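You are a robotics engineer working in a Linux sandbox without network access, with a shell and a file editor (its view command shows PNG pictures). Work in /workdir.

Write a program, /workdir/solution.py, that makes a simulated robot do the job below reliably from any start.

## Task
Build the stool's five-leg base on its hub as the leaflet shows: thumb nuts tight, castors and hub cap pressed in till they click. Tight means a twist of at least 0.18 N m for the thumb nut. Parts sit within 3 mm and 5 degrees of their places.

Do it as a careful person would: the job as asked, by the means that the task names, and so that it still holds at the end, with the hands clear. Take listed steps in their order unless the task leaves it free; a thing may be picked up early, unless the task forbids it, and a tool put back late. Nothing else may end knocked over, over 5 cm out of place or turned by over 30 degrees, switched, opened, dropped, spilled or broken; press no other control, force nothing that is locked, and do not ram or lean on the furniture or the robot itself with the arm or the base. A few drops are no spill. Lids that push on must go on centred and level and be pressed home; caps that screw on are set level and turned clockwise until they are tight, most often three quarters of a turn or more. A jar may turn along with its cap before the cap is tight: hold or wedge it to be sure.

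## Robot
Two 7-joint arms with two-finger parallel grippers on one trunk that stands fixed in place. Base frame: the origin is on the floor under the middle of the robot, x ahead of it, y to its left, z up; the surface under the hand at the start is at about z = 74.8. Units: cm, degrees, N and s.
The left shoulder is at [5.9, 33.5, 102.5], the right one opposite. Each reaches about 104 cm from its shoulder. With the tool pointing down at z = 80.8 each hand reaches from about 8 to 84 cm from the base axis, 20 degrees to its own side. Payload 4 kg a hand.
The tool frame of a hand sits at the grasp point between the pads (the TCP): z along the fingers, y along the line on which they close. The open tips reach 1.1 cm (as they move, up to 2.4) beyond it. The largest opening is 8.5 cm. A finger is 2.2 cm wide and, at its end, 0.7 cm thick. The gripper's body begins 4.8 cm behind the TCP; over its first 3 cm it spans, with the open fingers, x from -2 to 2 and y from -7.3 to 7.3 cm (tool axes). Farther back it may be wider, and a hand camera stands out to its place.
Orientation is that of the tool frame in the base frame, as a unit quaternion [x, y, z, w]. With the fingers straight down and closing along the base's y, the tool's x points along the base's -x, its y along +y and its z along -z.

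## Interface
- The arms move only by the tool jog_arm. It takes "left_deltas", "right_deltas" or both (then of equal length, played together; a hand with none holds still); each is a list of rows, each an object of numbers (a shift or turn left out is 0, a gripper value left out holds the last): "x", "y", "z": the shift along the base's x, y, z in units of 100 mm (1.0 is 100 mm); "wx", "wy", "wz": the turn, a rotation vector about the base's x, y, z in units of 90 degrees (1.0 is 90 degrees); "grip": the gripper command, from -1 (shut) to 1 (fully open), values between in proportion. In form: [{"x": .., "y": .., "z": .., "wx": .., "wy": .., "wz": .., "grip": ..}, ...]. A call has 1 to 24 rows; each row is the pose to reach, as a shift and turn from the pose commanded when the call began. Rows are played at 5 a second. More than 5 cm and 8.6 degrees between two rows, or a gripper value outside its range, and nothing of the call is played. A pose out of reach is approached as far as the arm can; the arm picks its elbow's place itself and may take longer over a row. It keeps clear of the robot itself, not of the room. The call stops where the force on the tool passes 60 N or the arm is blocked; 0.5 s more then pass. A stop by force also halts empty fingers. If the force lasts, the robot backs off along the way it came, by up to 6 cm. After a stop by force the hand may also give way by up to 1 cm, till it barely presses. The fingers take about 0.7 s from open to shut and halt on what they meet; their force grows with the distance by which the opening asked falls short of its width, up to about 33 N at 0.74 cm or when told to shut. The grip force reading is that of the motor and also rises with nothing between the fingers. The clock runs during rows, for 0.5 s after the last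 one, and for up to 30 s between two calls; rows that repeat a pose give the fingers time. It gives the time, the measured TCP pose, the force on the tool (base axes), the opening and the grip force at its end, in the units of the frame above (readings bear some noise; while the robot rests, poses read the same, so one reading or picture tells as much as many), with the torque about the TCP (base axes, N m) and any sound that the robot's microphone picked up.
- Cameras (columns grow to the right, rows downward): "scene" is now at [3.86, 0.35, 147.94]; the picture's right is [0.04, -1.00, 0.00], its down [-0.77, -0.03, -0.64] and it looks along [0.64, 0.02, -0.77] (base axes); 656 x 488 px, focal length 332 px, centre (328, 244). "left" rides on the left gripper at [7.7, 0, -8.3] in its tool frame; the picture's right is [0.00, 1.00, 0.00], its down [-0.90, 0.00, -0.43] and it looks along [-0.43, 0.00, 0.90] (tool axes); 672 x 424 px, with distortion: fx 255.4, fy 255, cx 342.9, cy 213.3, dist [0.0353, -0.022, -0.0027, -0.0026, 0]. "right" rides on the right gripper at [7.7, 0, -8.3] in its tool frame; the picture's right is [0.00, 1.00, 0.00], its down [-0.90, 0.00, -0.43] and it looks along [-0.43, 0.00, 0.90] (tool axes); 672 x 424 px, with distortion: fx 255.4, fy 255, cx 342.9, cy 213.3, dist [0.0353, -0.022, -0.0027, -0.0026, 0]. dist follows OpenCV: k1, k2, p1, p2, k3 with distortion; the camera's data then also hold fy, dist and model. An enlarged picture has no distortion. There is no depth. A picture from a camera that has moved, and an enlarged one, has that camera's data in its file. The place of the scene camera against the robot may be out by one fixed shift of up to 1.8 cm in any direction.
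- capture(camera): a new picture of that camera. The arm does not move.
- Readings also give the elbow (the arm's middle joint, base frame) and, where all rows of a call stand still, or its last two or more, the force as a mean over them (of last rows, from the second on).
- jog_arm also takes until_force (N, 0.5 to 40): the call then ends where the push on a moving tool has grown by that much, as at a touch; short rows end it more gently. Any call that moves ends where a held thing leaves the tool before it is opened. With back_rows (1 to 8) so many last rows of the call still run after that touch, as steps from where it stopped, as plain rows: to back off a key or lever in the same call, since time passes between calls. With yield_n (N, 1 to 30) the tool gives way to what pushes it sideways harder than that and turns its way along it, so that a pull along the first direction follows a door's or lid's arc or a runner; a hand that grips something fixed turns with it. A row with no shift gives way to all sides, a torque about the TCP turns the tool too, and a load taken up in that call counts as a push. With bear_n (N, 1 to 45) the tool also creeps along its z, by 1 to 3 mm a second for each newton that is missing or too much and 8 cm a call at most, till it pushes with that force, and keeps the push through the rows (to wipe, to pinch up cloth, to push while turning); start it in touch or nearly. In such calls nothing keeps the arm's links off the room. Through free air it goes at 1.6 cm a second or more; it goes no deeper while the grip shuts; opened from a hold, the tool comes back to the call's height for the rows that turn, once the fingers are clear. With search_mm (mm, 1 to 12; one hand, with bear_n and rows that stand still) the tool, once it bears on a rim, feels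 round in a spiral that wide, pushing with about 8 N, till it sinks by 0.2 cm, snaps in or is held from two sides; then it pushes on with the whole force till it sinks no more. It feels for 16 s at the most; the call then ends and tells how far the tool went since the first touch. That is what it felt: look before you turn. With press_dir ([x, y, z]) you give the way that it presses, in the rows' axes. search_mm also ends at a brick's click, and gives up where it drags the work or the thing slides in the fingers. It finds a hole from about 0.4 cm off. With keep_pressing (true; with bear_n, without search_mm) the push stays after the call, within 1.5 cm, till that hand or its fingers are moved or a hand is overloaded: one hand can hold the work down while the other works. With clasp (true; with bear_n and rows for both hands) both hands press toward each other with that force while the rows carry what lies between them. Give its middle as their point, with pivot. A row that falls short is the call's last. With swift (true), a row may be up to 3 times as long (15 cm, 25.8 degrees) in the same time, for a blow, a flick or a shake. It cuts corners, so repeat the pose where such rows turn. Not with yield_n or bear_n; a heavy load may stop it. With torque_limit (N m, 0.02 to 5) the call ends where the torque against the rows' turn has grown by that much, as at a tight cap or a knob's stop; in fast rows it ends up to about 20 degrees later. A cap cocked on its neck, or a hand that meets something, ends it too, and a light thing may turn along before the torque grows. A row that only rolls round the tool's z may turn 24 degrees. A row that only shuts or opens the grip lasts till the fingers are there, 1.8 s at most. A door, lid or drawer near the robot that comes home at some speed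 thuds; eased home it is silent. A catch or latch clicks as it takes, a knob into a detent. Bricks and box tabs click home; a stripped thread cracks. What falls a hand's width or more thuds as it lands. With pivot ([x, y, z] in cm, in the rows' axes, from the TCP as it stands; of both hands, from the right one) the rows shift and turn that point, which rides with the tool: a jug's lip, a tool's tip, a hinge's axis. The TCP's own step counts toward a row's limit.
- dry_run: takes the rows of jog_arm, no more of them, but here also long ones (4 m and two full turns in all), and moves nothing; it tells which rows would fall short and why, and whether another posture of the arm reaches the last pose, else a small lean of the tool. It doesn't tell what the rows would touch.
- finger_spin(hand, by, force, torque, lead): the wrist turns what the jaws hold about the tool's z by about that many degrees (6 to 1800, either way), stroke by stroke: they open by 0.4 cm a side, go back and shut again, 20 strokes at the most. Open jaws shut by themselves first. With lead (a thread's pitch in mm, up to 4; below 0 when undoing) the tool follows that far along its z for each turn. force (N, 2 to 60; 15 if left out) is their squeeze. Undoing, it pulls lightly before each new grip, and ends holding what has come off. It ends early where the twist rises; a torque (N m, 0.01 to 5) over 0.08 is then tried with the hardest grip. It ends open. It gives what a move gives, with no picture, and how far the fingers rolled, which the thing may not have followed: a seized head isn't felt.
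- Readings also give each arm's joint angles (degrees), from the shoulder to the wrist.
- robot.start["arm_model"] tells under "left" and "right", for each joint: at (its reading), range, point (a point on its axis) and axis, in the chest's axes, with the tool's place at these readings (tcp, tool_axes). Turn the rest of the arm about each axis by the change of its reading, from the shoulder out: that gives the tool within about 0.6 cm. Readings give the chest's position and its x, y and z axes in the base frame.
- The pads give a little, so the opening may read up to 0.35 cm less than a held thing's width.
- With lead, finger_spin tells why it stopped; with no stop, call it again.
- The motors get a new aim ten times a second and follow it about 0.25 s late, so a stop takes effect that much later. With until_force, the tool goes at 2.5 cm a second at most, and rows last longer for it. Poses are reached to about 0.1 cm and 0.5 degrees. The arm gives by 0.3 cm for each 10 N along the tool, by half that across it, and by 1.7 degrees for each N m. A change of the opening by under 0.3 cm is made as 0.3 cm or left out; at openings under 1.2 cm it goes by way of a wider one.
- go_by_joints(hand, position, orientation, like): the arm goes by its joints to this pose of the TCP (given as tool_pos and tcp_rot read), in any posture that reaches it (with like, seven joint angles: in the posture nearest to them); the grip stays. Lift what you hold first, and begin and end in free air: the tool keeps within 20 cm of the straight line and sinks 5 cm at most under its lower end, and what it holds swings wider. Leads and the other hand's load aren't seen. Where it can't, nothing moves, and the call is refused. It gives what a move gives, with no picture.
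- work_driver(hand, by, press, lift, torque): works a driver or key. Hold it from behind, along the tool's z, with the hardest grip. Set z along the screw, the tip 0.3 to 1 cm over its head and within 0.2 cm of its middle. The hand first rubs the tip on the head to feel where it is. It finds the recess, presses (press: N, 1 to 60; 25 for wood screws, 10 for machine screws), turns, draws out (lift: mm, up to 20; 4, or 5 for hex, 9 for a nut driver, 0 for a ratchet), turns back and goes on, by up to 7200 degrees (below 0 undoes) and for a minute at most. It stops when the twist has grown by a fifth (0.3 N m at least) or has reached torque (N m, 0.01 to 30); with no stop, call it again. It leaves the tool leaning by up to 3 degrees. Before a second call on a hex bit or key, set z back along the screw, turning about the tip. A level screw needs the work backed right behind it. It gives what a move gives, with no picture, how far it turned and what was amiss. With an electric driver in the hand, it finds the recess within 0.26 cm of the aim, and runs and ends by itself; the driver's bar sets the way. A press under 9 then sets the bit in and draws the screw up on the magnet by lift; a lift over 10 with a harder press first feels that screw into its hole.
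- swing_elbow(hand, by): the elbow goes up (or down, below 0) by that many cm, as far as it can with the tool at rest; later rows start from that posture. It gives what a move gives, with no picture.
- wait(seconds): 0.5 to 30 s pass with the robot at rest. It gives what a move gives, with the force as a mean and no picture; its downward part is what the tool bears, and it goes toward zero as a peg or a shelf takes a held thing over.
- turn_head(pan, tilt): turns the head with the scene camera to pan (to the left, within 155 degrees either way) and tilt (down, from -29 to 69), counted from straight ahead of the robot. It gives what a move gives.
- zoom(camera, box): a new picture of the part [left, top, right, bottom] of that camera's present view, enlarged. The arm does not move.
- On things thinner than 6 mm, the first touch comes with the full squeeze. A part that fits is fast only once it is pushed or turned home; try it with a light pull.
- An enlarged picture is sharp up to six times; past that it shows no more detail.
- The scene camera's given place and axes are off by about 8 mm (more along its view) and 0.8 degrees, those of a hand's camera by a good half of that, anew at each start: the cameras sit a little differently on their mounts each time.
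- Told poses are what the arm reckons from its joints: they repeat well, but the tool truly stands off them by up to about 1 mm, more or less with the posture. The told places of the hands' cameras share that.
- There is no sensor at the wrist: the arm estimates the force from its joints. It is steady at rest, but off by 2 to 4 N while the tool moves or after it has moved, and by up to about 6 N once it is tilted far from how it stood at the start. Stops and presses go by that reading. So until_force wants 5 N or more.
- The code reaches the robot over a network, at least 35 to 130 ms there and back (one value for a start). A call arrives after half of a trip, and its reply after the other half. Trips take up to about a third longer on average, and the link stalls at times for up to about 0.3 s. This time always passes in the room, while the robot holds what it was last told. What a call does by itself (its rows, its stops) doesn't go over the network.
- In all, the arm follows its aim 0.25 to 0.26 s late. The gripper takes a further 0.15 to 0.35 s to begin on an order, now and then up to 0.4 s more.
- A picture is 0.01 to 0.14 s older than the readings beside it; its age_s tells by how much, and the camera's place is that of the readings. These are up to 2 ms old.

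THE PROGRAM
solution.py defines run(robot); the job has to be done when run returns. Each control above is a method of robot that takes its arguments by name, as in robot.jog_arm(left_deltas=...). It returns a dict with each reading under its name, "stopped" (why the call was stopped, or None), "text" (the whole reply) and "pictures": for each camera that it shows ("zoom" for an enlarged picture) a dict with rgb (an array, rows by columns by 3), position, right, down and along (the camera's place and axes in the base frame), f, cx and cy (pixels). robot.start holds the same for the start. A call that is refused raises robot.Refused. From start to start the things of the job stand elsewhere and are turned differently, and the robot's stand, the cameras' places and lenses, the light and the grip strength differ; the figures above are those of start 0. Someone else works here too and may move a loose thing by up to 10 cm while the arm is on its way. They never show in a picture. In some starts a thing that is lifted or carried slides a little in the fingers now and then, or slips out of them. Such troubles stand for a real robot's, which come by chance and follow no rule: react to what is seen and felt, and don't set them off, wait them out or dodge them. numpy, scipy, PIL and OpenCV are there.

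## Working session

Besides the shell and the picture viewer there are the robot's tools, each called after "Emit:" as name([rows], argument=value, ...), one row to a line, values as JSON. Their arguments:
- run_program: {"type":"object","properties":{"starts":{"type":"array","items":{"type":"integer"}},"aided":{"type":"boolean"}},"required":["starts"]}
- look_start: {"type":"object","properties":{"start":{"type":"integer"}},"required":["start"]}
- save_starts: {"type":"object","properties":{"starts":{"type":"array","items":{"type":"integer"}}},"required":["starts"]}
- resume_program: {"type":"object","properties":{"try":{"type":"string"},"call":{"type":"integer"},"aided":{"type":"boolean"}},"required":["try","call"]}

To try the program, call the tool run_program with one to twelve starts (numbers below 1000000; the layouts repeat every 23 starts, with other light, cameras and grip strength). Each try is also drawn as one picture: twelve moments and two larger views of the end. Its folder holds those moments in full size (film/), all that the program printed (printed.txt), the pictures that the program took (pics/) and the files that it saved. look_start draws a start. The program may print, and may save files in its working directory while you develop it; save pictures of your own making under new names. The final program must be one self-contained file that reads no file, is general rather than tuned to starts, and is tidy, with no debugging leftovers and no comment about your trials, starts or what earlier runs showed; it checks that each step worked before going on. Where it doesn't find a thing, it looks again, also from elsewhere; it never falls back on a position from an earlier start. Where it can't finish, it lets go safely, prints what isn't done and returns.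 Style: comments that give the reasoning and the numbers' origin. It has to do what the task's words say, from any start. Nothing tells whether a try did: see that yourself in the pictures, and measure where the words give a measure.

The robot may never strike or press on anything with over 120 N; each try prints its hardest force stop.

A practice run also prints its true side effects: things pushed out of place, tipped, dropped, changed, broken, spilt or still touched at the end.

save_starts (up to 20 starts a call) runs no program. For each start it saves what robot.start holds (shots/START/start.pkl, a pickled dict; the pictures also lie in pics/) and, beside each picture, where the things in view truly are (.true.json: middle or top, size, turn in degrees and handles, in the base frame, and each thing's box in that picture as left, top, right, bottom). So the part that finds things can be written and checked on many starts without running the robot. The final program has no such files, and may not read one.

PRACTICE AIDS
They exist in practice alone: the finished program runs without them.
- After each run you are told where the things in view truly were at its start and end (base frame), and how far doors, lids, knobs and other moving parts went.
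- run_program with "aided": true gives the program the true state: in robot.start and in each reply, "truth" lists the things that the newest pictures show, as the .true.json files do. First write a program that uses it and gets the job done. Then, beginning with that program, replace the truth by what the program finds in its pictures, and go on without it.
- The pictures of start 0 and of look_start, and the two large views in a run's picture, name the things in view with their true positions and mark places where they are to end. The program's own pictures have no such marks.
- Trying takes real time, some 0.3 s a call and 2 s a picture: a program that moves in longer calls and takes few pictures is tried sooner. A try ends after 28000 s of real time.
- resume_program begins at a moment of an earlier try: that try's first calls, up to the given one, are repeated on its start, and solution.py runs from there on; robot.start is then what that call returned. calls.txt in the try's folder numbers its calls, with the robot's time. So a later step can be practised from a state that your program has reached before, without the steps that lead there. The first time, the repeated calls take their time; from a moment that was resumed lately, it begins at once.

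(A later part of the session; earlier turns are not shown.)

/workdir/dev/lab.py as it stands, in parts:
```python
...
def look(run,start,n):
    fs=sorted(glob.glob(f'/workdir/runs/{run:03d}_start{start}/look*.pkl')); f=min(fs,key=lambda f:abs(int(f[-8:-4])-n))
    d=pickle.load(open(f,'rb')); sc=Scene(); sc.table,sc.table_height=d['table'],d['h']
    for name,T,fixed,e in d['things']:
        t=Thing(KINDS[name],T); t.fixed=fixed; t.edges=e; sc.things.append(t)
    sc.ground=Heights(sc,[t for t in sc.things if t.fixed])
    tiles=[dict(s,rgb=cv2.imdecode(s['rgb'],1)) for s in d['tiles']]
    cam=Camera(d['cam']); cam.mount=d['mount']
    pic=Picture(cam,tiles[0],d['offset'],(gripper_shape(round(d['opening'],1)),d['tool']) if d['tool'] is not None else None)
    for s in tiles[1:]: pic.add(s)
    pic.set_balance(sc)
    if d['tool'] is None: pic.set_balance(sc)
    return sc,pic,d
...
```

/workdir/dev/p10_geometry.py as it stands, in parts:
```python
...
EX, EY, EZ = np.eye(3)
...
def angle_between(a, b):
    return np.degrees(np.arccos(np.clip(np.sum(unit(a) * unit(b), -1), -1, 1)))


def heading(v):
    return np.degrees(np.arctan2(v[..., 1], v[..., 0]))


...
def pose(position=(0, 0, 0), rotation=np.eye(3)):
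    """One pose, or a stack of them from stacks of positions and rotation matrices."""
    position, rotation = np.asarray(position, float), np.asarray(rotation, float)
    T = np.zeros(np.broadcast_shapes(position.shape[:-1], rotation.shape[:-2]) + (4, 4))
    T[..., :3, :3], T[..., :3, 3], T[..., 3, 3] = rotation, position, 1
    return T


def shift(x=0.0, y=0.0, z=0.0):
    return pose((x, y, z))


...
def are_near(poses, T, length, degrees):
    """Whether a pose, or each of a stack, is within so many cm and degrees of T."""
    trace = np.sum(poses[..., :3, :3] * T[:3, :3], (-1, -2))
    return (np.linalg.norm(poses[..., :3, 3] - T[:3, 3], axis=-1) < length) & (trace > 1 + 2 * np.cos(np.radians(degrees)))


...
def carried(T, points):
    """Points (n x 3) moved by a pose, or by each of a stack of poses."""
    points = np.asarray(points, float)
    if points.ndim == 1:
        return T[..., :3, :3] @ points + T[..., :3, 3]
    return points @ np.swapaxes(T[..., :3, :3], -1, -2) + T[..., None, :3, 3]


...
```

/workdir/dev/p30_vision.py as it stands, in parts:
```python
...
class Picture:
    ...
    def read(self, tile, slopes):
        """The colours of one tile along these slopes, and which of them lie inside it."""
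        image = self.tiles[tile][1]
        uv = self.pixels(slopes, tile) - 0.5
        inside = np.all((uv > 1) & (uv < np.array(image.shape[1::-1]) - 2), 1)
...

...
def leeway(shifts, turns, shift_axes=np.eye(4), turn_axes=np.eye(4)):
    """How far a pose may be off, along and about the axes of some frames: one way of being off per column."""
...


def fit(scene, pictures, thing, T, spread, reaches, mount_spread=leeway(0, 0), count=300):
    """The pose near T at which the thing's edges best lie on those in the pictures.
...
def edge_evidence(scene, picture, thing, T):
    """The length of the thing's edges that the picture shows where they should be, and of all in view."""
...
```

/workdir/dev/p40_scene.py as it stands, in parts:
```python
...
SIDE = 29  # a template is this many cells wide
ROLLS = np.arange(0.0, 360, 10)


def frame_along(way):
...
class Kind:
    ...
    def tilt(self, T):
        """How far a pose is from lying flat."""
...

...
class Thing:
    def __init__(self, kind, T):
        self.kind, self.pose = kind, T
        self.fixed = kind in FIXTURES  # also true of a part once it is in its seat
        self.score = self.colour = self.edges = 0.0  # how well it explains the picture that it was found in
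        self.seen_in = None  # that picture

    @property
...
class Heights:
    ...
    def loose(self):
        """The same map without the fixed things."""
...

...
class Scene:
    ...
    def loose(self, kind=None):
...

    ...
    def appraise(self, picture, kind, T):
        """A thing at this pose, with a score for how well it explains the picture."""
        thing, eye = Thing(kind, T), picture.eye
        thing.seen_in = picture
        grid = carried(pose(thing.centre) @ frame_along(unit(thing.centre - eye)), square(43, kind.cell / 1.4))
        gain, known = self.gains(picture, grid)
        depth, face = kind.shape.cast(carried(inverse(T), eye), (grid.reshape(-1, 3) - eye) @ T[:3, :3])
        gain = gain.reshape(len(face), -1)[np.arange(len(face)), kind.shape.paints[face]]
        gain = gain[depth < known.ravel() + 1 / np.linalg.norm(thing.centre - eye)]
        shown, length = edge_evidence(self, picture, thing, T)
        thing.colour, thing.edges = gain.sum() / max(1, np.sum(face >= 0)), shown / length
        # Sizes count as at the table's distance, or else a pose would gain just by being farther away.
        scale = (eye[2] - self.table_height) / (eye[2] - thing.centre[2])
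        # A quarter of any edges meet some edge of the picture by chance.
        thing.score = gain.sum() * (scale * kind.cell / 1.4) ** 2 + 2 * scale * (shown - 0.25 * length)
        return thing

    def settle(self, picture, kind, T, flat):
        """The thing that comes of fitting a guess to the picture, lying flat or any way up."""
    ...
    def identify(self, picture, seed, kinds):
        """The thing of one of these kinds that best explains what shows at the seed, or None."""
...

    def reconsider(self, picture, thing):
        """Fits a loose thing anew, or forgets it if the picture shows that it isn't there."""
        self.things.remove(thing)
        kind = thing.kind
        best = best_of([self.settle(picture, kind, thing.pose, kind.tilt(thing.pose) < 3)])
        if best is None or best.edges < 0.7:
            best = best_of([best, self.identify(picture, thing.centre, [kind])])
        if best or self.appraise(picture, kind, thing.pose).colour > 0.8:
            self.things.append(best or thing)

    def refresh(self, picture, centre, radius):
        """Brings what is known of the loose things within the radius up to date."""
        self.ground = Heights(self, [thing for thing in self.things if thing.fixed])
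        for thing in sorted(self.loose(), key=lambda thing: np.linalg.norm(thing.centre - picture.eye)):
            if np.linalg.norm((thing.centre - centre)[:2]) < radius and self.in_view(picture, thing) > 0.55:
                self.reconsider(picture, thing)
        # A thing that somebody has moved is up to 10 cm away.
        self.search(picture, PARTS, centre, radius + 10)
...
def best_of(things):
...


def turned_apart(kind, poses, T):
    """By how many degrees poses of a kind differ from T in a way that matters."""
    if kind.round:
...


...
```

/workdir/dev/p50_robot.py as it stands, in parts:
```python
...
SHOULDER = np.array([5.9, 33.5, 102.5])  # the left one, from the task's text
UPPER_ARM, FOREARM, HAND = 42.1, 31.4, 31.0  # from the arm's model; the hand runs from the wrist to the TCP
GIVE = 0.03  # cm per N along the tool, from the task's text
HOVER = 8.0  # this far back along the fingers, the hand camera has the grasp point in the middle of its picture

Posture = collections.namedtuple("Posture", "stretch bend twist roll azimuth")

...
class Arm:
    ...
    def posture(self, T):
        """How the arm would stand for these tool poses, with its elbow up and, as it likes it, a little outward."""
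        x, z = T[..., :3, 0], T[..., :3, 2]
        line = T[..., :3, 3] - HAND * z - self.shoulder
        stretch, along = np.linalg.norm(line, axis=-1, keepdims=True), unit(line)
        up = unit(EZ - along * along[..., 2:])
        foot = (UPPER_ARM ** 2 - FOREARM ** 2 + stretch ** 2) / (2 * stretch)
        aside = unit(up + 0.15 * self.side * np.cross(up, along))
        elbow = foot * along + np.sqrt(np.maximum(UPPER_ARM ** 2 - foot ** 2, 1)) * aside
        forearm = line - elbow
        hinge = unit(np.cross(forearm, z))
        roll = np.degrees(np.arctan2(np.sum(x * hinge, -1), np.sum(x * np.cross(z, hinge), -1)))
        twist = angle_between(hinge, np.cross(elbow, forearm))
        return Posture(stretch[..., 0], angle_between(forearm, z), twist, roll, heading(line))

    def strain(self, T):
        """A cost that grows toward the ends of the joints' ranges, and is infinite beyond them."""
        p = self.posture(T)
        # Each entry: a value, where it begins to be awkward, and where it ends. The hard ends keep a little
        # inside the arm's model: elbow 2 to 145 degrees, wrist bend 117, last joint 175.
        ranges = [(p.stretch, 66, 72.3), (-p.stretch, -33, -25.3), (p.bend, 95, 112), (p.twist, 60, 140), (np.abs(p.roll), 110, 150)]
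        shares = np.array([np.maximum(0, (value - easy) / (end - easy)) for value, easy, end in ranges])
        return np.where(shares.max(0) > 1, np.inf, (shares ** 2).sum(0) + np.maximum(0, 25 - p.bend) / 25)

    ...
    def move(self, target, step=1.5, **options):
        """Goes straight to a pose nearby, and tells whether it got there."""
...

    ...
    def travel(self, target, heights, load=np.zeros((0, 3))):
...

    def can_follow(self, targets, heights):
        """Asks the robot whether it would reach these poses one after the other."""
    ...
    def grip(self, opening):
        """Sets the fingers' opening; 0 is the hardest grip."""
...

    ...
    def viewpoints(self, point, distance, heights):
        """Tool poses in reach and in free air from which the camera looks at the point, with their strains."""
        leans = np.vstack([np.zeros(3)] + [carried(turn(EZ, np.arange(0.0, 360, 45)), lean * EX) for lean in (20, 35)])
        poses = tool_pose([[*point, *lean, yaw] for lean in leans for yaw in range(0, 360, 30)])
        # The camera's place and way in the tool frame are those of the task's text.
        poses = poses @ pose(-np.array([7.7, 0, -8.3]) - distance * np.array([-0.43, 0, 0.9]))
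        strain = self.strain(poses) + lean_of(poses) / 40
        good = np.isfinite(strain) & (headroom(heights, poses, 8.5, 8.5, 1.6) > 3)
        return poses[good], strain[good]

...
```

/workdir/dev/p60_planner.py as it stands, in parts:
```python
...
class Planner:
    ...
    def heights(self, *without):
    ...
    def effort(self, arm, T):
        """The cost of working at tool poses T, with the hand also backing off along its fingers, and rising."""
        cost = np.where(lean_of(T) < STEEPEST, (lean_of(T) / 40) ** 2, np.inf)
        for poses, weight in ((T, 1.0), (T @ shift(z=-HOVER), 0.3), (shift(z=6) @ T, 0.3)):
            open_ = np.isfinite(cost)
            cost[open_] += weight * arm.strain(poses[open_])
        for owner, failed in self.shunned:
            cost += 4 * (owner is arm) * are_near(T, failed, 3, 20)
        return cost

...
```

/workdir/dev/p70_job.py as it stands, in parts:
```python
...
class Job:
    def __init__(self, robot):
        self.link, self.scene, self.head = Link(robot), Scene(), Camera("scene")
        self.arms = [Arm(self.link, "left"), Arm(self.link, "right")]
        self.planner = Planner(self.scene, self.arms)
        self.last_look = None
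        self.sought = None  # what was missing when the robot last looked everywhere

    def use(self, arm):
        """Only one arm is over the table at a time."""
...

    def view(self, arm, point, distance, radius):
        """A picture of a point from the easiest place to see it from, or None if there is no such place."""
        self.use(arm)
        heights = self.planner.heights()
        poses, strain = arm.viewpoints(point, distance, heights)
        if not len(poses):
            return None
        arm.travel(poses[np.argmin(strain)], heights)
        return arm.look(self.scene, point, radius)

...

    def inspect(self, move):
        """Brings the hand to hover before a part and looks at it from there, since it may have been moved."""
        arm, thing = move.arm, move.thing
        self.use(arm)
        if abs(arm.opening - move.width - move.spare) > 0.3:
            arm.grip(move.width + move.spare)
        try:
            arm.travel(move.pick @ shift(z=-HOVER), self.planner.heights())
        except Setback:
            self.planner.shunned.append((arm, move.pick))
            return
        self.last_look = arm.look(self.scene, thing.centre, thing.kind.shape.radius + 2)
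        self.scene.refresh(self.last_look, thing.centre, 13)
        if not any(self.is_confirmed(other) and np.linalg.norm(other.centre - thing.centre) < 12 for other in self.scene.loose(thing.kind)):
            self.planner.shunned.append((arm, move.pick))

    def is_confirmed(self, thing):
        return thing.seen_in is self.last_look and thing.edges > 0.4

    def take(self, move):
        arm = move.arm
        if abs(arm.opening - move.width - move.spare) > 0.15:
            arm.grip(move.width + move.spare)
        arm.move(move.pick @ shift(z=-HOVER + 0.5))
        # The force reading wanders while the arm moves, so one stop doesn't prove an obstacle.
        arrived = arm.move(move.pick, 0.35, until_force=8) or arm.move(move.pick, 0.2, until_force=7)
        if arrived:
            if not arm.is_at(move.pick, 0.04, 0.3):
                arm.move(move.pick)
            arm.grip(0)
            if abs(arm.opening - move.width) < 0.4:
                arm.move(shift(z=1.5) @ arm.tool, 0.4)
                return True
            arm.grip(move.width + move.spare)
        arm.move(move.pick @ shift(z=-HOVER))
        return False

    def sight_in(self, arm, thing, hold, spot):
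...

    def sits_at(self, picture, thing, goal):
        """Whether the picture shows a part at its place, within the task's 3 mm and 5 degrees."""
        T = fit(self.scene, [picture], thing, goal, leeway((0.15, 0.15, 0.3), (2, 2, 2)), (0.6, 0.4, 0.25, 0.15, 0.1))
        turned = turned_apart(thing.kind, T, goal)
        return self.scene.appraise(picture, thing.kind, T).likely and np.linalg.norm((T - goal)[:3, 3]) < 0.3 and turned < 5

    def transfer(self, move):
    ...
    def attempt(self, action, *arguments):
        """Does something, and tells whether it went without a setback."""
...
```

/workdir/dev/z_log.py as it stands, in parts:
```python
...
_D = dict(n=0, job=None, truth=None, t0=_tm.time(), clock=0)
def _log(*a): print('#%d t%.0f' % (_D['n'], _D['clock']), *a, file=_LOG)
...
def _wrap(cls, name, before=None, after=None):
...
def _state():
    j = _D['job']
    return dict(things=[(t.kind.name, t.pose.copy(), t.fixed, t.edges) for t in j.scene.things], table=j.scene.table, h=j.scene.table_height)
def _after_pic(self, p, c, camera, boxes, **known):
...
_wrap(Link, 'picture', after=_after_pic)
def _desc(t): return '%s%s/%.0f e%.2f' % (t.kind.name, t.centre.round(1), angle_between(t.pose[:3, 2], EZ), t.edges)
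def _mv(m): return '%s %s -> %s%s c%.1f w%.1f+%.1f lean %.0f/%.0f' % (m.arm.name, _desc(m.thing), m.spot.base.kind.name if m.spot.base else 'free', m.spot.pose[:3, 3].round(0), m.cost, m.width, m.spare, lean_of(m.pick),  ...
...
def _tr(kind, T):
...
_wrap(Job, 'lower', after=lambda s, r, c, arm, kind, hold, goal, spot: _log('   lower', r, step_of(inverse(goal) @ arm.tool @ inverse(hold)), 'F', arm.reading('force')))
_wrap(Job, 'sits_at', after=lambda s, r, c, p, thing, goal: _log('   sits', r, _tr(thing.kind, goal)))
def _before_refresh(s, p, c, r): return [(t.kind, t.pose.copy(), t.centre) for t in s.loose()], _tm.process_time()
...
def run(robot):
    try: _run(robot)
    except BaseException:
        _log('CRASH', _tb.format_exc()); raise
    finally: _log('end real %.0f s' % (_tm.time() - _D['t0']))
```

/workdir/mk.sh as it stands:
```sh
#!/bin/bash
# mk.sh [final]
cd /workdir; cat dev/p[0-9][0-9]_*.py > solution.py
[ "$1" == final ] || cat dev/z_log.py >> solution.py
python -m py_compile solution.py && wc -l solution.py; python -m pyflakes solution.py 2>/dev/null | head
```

View /workdir/tmp/a.png

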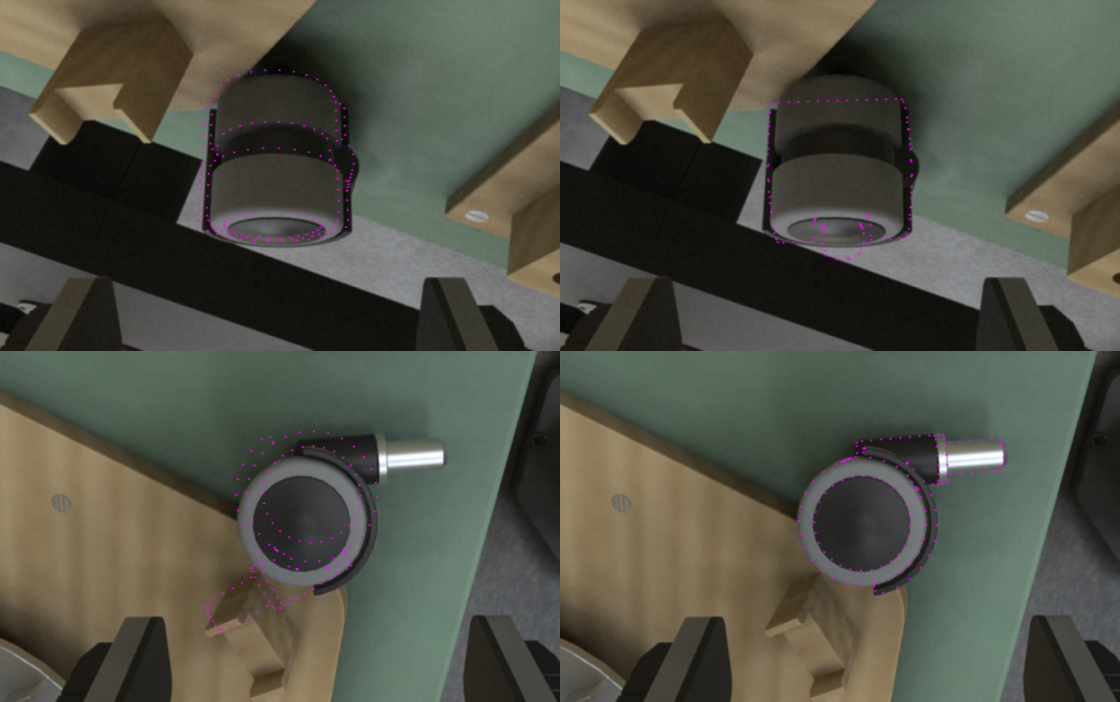

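```bash
cd /workdir; grep -n -B3 -A4 "slipped" runs/012_start0/log.txt | cut -c1-210 | head -48; grep -B2 "left the tool" runs/012_start0/calls.log | cut -c1-330 | head -12; grep -c "short" runs/012_start[05]/log.txt; grep -h short runs/012_start[05]/log.txt | sed 's/.*(row [0-9]*: //; s/;.*//' | sort | uniq -c
```

```text
164-#772 t1155    sits False true[ 0.12  0.06 -0.02]/0
165-#772 t1155 TRANSFER left leg[40.7 11.1 78.8]/0 e0.88 -> hub[46.  7. 78.] c-1.4 w3.0+2.0 lean 0/0
166-#780 t1168    stopped stopped in row 5 (left hand): the held thing left the tool; the commanded pose is now the measured one {}
167:#780 t1168 PRINT a part slipped out of the fingers
168-#781 t1169 look everywhere; missing []
169-#789 t1174    refresh 2s new leg[41.4 11.5 78.4]/137 e0.80; gone leg[40.7 11.1 78.8]
170-#789 t1174 table 20 ['hub[51.5  4.4 77.8]/0 e0.50', 'kit[ 51.5 -28.4  75.7]/0 e0.74', 'leaflet[85.2  4.4 87.3]/0 e0.95']
171-#789 t1174 inspect left leg[56.8 41.1 75.2]/0 e0.97 -> hub[52.  9. 78.] c1.1 w3.0+2.0 lean 0/0
--
412-#1865 t2713    sits False true[ 0.12  0.13 -0.02]/0
413-#1865 t2713 TRANSFER left leg[53.5 15.3 78.8]/0 e0.82 -> hub[52.  9. 78.] c-1.4 w3.0+2.0 lean 0/0
414-#1873 t2726    stopped stopped in row 5 (left hand): the held thing left the tool; the commanded pose is now the measured one {}
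415:#1873 t2726 PRINT a part slipped out of the fingers
416-#1874 t2727 look everywhere; missing []
417-#1882 t2732    refresh 2s new leg[40.7 11.2 80. ]/15 e0.97; new leg[54.8 17.3 78.7]/12 e0.92; gone leg[37.6 12.  78.6]; gone leg[53.5 15.3 78.8]
418-#1882 t2732 table 20 ['hub[51.5  4.4 77.8]/0 e0.50', 'kit[ 51.5 -28.4  75.7]/0 e0.74', 'leaflet[85.2  4.4 87.3]/0 e0.95']
419-#1882 t2732 inspect right leg[40.7 11.2 80. ]/15 e0.97 -> hub[46.  7. 78.] c1.0 w3.0+2.0 lean 15/0
--
472-#2120 t3078    sits False true[ 0.12  0.07 -0.02]/0
473-#2120 t3078 TRANSFER right leg[40.7 11.2 78.8]/0 e0.83 -> hub[46.  7. 78.] c-1.4 w3.0+2.0 lean 0/0
474-#2128 t3092    stopped stopped in row 5 (right hand): the held thing left the tool; the commanded pose is now the measured one {}
475:#2128 t3092 PRINT a part slipped out of the fingers
476-#2129 t3092 look everywhere; missing []
477-#2138 t3100    refresh 2s new leg[39.1 12.3 79.7]/17 e0.97; new leg[56.4 17.8 76.6]/10 e0.76; gone leg[54.8 17.3 78.7]; gone leg[40.7 11.2 78.8]
478-#2138 t3100 table 20 ['hub[51.5  4.4 77.8]/0 e0.50', 'kit[ 51.5 -28.4  75.7]/0 e0.74', 'leaflet[85.2  4.4 87.3]/0 e0.95']
479-#2138 t3100 inspect right leg[39.1 12.3 79.7]/17 e0.97 -> hub[46.  7. 78.] c1.1 w3.0+2.0 lean 17/0
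--
511-#2286 t3316    sits False true[ 0.13  0.05 -0.02]/0
512-#2286 t3316 TRANSFER right leg[40.7 11.1 78.8]/0 e0.81 -> hub[46.  7. 78.] c-1.4 w3.0+2.0 lean 0/0
513-#2294 t3329    stopped stopped in row 5 (right hand): the held thing left the tool; the commanded pose is now the measured one {}
514:#2294 t3329 PRINT a part slipped out of the fingers
515-#2295 t3330 look everywhere; missing []
516-#2305 t3339    refresh 2s new leg[39.3 10.2 78. ]/162 e0.79; gone leg[40.7 11.1 78.8]
517-#2305 t3339 table 20 ['hub[51.5  4.4 77.8]/0 e0.50', 'kit[ 51.5 -28.4  75.7]/0 e0.74', 'leaflet[85.2  4.4 87.3]/0 e0.95']
518-#2305 t3339 inspect left leg[74.1 36.4 75.2]/0 e0.92 -> hub[55.  4. 78.] c1.3 w3.0+2.0 lean 0/0
--
606-#2702 t3917    sits False true[ 0.14  0.11 -0.03]/0
607-#2702 t3917 TRANSFER left leg[61.5  4.3 78.8]/0 e0.82 -> hub[55.  4. 78.] c-1.4 w3.0+2.0 lean 0/0
608-#2710 t3930    stopped stopped in row 5 (left hand): the held thing left the tool; the commanded pose is now the measured one {}
609:#2710 t3930 PRINT a part slipped out of the fingers
610-#2711 t3931 look everywhere; missing []
611-#2720 t3938    refresh 2s new leg[61.8  5.9 78.5]/17 e0.94; gone leg[61.5  4.3 78.8]
612-#2720 t3938 table 20 ['hub[51.5  4.4 77.8]/0 e0.50', 'kit[ 51.5 -28.4  75.7]/0 e0.74', 'leaflet[85.2  4.4 87.3]/0 e0.95']
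613-#2720 t3938 inspect left leg[46.6 23.6 75.2]/0 e0.94 -> hub[46.  1. 78.] c1.4 w2.7+2.0 lean 0/0
778 t1166 jog_arm left 1  grip 0.0 p[42.09, 10.13, 80.5] F[0.1, -0.4, 0.3] T[0.09, -0.17, 0.02] w3.08 q[34, 35, 3, 109, -3, 36, 7]  
779 t1167 jog_arm left 4  p[42.15, 10.13, 82.0] F[-0.8, 0.5, -1.6] T[0.24, -0.11, 0.0] w3.08 q[34, 33, 3, 108, -3, 38, 7]  
780 t1168 jog_arm left 5  p[42.0, 10.13, 85.54] F[0.3, 1.5, -0.4] T[-0.14, -0.03, -0.18] w0.0 q[34, 30, 3, 106, -2, 44, 6] stopped in row 5 (left hand): the held thing left the tool; the commanded pose is now the measured one 
--
1871 t2723 jog_arm left 1  grip 0.0 p[52.99, 13.56, 80.54] F[-2.4, -0.5, -1.1] T[0.31, -0.42, -0.1] w3.08 q[36, 44, 22, 93, -20, 47, -77]  
1872 t2724 jog_arm left 4  p[52.99, 13.54, 82.09] F[-1.2, -0.5, -1.8] T[0.4, -0.09, -0.33] w3.08 q[36, 42, 23, 92, -20, 49, -78]  
1873 t2726 jog_arm left 5  p[52.99, 13.66, 85.34] F[-0.9, 1.0, 0.9] T[0.11, -0.38, 0.02] w0.0 q[37, 39, 24, 90, -18, 54, -79] stopped in row 5 (left hand): the held thing left the tool; the commanded pose is now the measured one 
--
2126 t3089 jog_arm right 1  grip 0.0 p[42.38, 10.12, 80.51] F[-1.2, 0.3, -1.1] T[0.08, -0.16, -0.03] w3.08 q[34, 52, -30, 78, 28, 57, -106]  
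2127 t3090 jog_arm right 4  p[42.36, 10.15, 82.0] F[-0.7, 0.9, -5.2] T[-0.2, -0.1, -0.08] w3.08 q[34, 51, -30, 78, 28, 59, -106]  
2128 t3092 jog_arm right 5  p[42.29, 10.28, 85.41] F[-1.5, 2.1, -2.5] T[-0.31, -0.15, -0.02] w0.0 q[33, 49, -32, 76, 27, 63, -105] stopped in row 5 (right hand): the held thing left the tool; the commanded pose is now the measured one 
--
runs/012_start0/log.txt:2
runs/012_start5/log.txt:2
      1 joint 6, 7 at its end (1 is at the shoulder)
      3 joint 7 at its end (1 is at the shoulder)
```

```bash
cd /workdir; cat > tmp/ed.py <<'EOF'
import re,sys
def sub(f,a,b,count=1):
    p='/workdir/dev/'+f; s=open(p).read()
    assert s.count(a)>=1,('not found',f,a[:80])
    assert count==0 or s.count(a)==count,('ambiguous',s.count(a),a[:80])
    open(p,'w').write(s.replace(a,b))
def fn(f,name,new):
    """replace a def (method or function) by name"""
    p='/workdir/dev/'+f; s=open(p).read()
    ms=list(re.finditer(r'^( *)def %s\(.*\n(?:(?:\1 +.*)?\n)*?(?=\n*(?:^ {0,%s}\S|\Z))'%(name,4 if new.startswith('    ') or not new else 0),s,re.M))
    assert len(ms)==1,(name,len(ms))
    m=ms[0]; open(p,'w').write(s[:m.start()]+(new.rstrip('\n')+'\n' if new else '')+s[m.end()+(0 if new else 1):])
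EOF
cat > tmp/e.py <<'EOF'
exec(open('/workdir/tmp/ed.py').read())
fn('p40_scene.py','reconsider','''    def reconsider(self, picture, thing):
        """Fits a loose thing anew, or forgets it if the picture shows that it isn't there."""
        self.things.remove(thing)
        kind = thing.kind
        same = self.settle(picture, kind, thing.pose, kind.tilt(thing.pose) < 3)
        best = best_of([same, same.edges < 0.7 and self.identify(picture, thing.centre, [kind])])
        # Some sides of a part tell little about its pose, and such a view doesn't overrule a better one at once.
        if best and (best.trust >= min(SURE, thing.trust) or np.linalg.norm(best.centre - thing.centre) > 2.5):
            thing = best
        elif same.likely and np.linalg.norm(same.centre - thing.centre) < 0.8 and turned_apart(kind, same.pose, thing.pose) < 12:
            thing.seen_in = picture
        elif best or self.appraise(picture, kind, thing.pose).colour > 0.8:
            thing.trust *= 0.7
        else:
            return
        self.things.append(thing)
''')
sub('p40_scene.py','''        self.seen_in = None  # that picture
''','''        self.trust = 0.0  # in its pose: the share of its edges that a hand's camera found, or half that of the head's
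        self.seen_in = None  # the last picture that showed it there
''')
sub('p40_scene.py','''        thing.colour, thing.edges = gain.sum() / max(1, np.sum(face >= 0)), shown / length
''','''        thing.colour, thing.edges = gain.sum() / max(1, np.sum(face >= 0)), shown / length
        thing.trust = thing.edges if picture.gripper else thing.edges / 2
''')
sub('p40_scene.py','''ROLLS = np.arange(0.0, 360, 10)
''','''ROLLS = np.arange(0.0, 360, 10)
SURE = 0.55  # a wrong pose finds up to about half of its edges in a picture
''')
# reach
sub('p50_robot.py','"stretch bend twist roll azimuth"','"stretch bend twist roll azimuth room"')
sub('p50_robot.py','''        return Posture(stretch[..., 0], angle_between(forearm, z), twist, roll, heading(line))''',
'''        # The wrist's room is its distance from the line between the shoulders.
        wrist = line + self.shoulder
        room = np.hypot(wrist[..., 0] - SHOULDER[0], np.maximum(np.abs(wrist[..., 1]) - SHOULDER[1], 0))
        return Posture(stretch[..., 0], angle_between(forearm, z), twist, roll, heading(line), room)''')
sub('p50_robot.py','''        ranges = [(p.stretch, 66, 72.3), (-p.stretch, -33, -25.3), (p.bend, 95, 112), (p.twist, 60, 140), (np.abs(p.roll), 110, 150)]''',
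'''        ranges = [(p.stretch, 66, 72.3), (-p.stretch, -33, -25.3), (p.bend, 95, 112), (p.twist, 60, 140),
                  (np.abs(p.roll), 110, 150), (-p.room, -17, -9)]''')
sub('p60_planner.py','''        for owner, failed in self.shunned:
            cost += 4 * (owner is arm) * are_near(T, failed, 3, 20)
        return cost''','''        failures = sum(are_near(T, failed, 3, 20) for owner, failed in self.shunned if owner is arm)
        return cost + np.where(failures < 3, 4 * failures, np.inf)''')
fn('p70_job.py','inspect','''    def inspect(self, move):
        """Brings the hand to hover before a part and looks at it from there, since it may have been moved."""
        arm, thing = move.arm, move.thing
        self.use(arm)
        if not self.is_feasible(move):
            return
        if abs(arm.opening - move.width - move.spare) > 0.3:
            arm.grip(move.width + move.spare)
        if not self.attempt(arm.travel, move.pick @ shift(z=-HOVER), self.planner.heights()):
            self.planner.shunned.append((arm, move.pick))
            return
        self.last_look = arm.look(self.scene, thing.centre, thing.kind.shape.radius + 2)
        self.scene.refresh(self.last_look, thing.centre, 13)
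        found = min(self.scene.loose(thing.kind), key=lambda other: np.linalg.norm(other.centre - thing.centre), default=thing)
        if np.linalg.norm(found.centre - thing.centre) < 12 and not self.is_confirmed(found):
            if self.was_studied(found):
                self.planner.shunned.append((arm, move.pick))
            self.study(arm, found)

    def study(self, arm, thing):
        """Looks at a part from straight above, where it shows best."""
        self.studied.append(thing.centre)
        picture = self.view(arm, thing.centre, 21, thing.kind.shape.radius + 2, upright=1)
        if picture:
            self.scene.refresh(picture, thing.centre, 13)

    def was_studied(self, thing):
        return any(np.linalg.norm(place - thing.centre) < 3 for place in self.studied)

    def is_feasible(self, move):
        goal = move.spot.pose @ move.hold
        if move.arm.can_follow([move.pick, goal], self.planner.heights(move.thing)):
            return True
        reaches = move.arm.can_follow([move.pick], self.planner.heights(move.thing))
        self.planner.shunned += 2 * [(move.arm, goal if reaches else move.pick)]
        return False
''')
fn('p70_job.py','is_confirmed','''    def is_confirmed(self, thing):
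        return thing.seen_in is self.last_look and thing.trust > (0.4 if self.was_studied(thing) else SURE)
''')
sub('p70_job.py','''    def view(self, arm, point, distance, radius):''','''    def view(self, arm, point, distance, radius, upright=0):''')
sub('p70_job.py','''        arm.travel(poses[np.argmin(strain)], heights)''','''        slant = angle_between(carried(poses, HAND_CAMERA) - point, EZ)
        arm.travel(poses[np.argmin(strain + upright * slant / 12)], heights)''')
sub('p50_robot.py','''        # The camera's place and way in the tool frame are those of the task's text.
        poses = poses @ pose(-np.array([7.7, 0, -8.3]) - distance * np.array([-0.43, 0, 0.9]))''','''        poses = poses @ pose(-HAND_CAMERA - distance * HAND_CAMERA_WAY)''')
sub('p50_robot.py','''GIVE = 0.03''','''HAND_CAMERA, HAND_CAMERA_WAY = np.array([7.7, 0, -8.3]), np.array([-0.43, 0, 0.9])  # in the tool frame, from the task's text
GIVE = 0.03''')
sub('p70_job.py','''        self.last_look = None
        self.sought''','''        self.last_look = None
        self.studied = []  # places that were looked at from above since the last move
        self.sought''')
fn('p70_job.py','sits_at','''    def sits_at(self, picture, thing, goal):
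        """Whether the picture shows a part at its place, within the task's 3 mm and 5 degrees."""
        T = fit(self.scene, [picture], thing, goal, leeway((0.15, 0.15, 0.3), (2, 2, 2)), (0.6, 0.4, 0.25, 0.15, 0.1))
        share = np.divide(*edge_evidence(self.scene, picture, thing, T))
        return share > 0.35 and np.linalg.norm((T - goal)[:3, 3]) < 0.3 and turned_apart(thing.kind, T, goal) < 5
''')
sub('p70_job.py','''        self.last_look = None
        if not arm.can_follow([move.pick, goal], planner.heights(thing)):
            planner.shunned += [(arm, move.pick), (arm, goal)]
        elif not self.take(move):''','''        if not self.is_feasible(move):
            return
        self.last_look, self.studied = None, []
        if not self.take(move):''')
sub('z_log.py',"""_wrap(Job, 'sits_at', after=lambda s, r, c, p, thing, goal: _log('   sits', r, _tr(thing.kind, goal)))""",
"""def _after_sits(s, r, c, p, thing, goal):
    T = fit(s.scene, [p], thing, goal, leeway((0.15, 0.15, 0.3), (2, 2, 2)), (0.6, 0.4, 0.25, 0.15, 0.1))
    _log('   sits', r, 'e%.2f' % np.divide(*edge_evidence(s.scene, p, thing, T)), (T - goal)[:3, 3], '%.1f' % turned_apart(thing.kind, T, goal), _tr(thing.kind, goal))
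    if r: _D['idle'] = 0
_wrap(Job, 'sits_at', after=_after_sits)
_wrap(Job, 'study', before=lambda s, arm, t: _log('   study', _desc(t)))
class _Abort(Exception): pass
def _before_step(s):
    _D['idle'] = _D.get('idle', -20) + 1
    if _D['idle'] > 22: raise _Abort()
_wrap(Job, 'step', before=_before_step)""")
sub('z_log.py',"""    except BaseException:""","""    except _Abort: _log('ABORT')
    except BaseException:""")
sub('z_log.py',"angle_between(t.pose[:3, 2], EZ), t.edges)","angle_between(t.pose[:3, 2], EZ), t.trust)")
sub('z_log.py',"t.fixed, t.edges) for","t.fixed, t.trust) for")
sub('lab.py',"t.edges=e;","t.edges=t.trust=e;")
EOF
python tmp/e.py && ./mk.sh; sed -n '/def reconsider/,/def missing/p' dev/p40_scene.py | tail -14
```

```text
1932 solution.py
        else:
            return
        self.things.append(thing)

    def refresh(self, picture, centre, radius):
        """Brings what is known of the loose things within the radius up to date."""
        self.ground = Heights(self, [thing for thing in self.things if thing.fixed])
        for thing in sorted(self.loose(), key=lambda thing: np.linalg.norm(thing.centre - picture.eye)):
            if np.linalg.norm((thing.centre - centre)[:2]) < radius and self.in_view(picture, thing) > 0.55:
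                self.reconsider(picture, thing)
        # A thing that somebody has moved is up to 10 cm away.
        self.search(picture, PARTS, centre, radius + 10)

    def missing(self, kinds):
```

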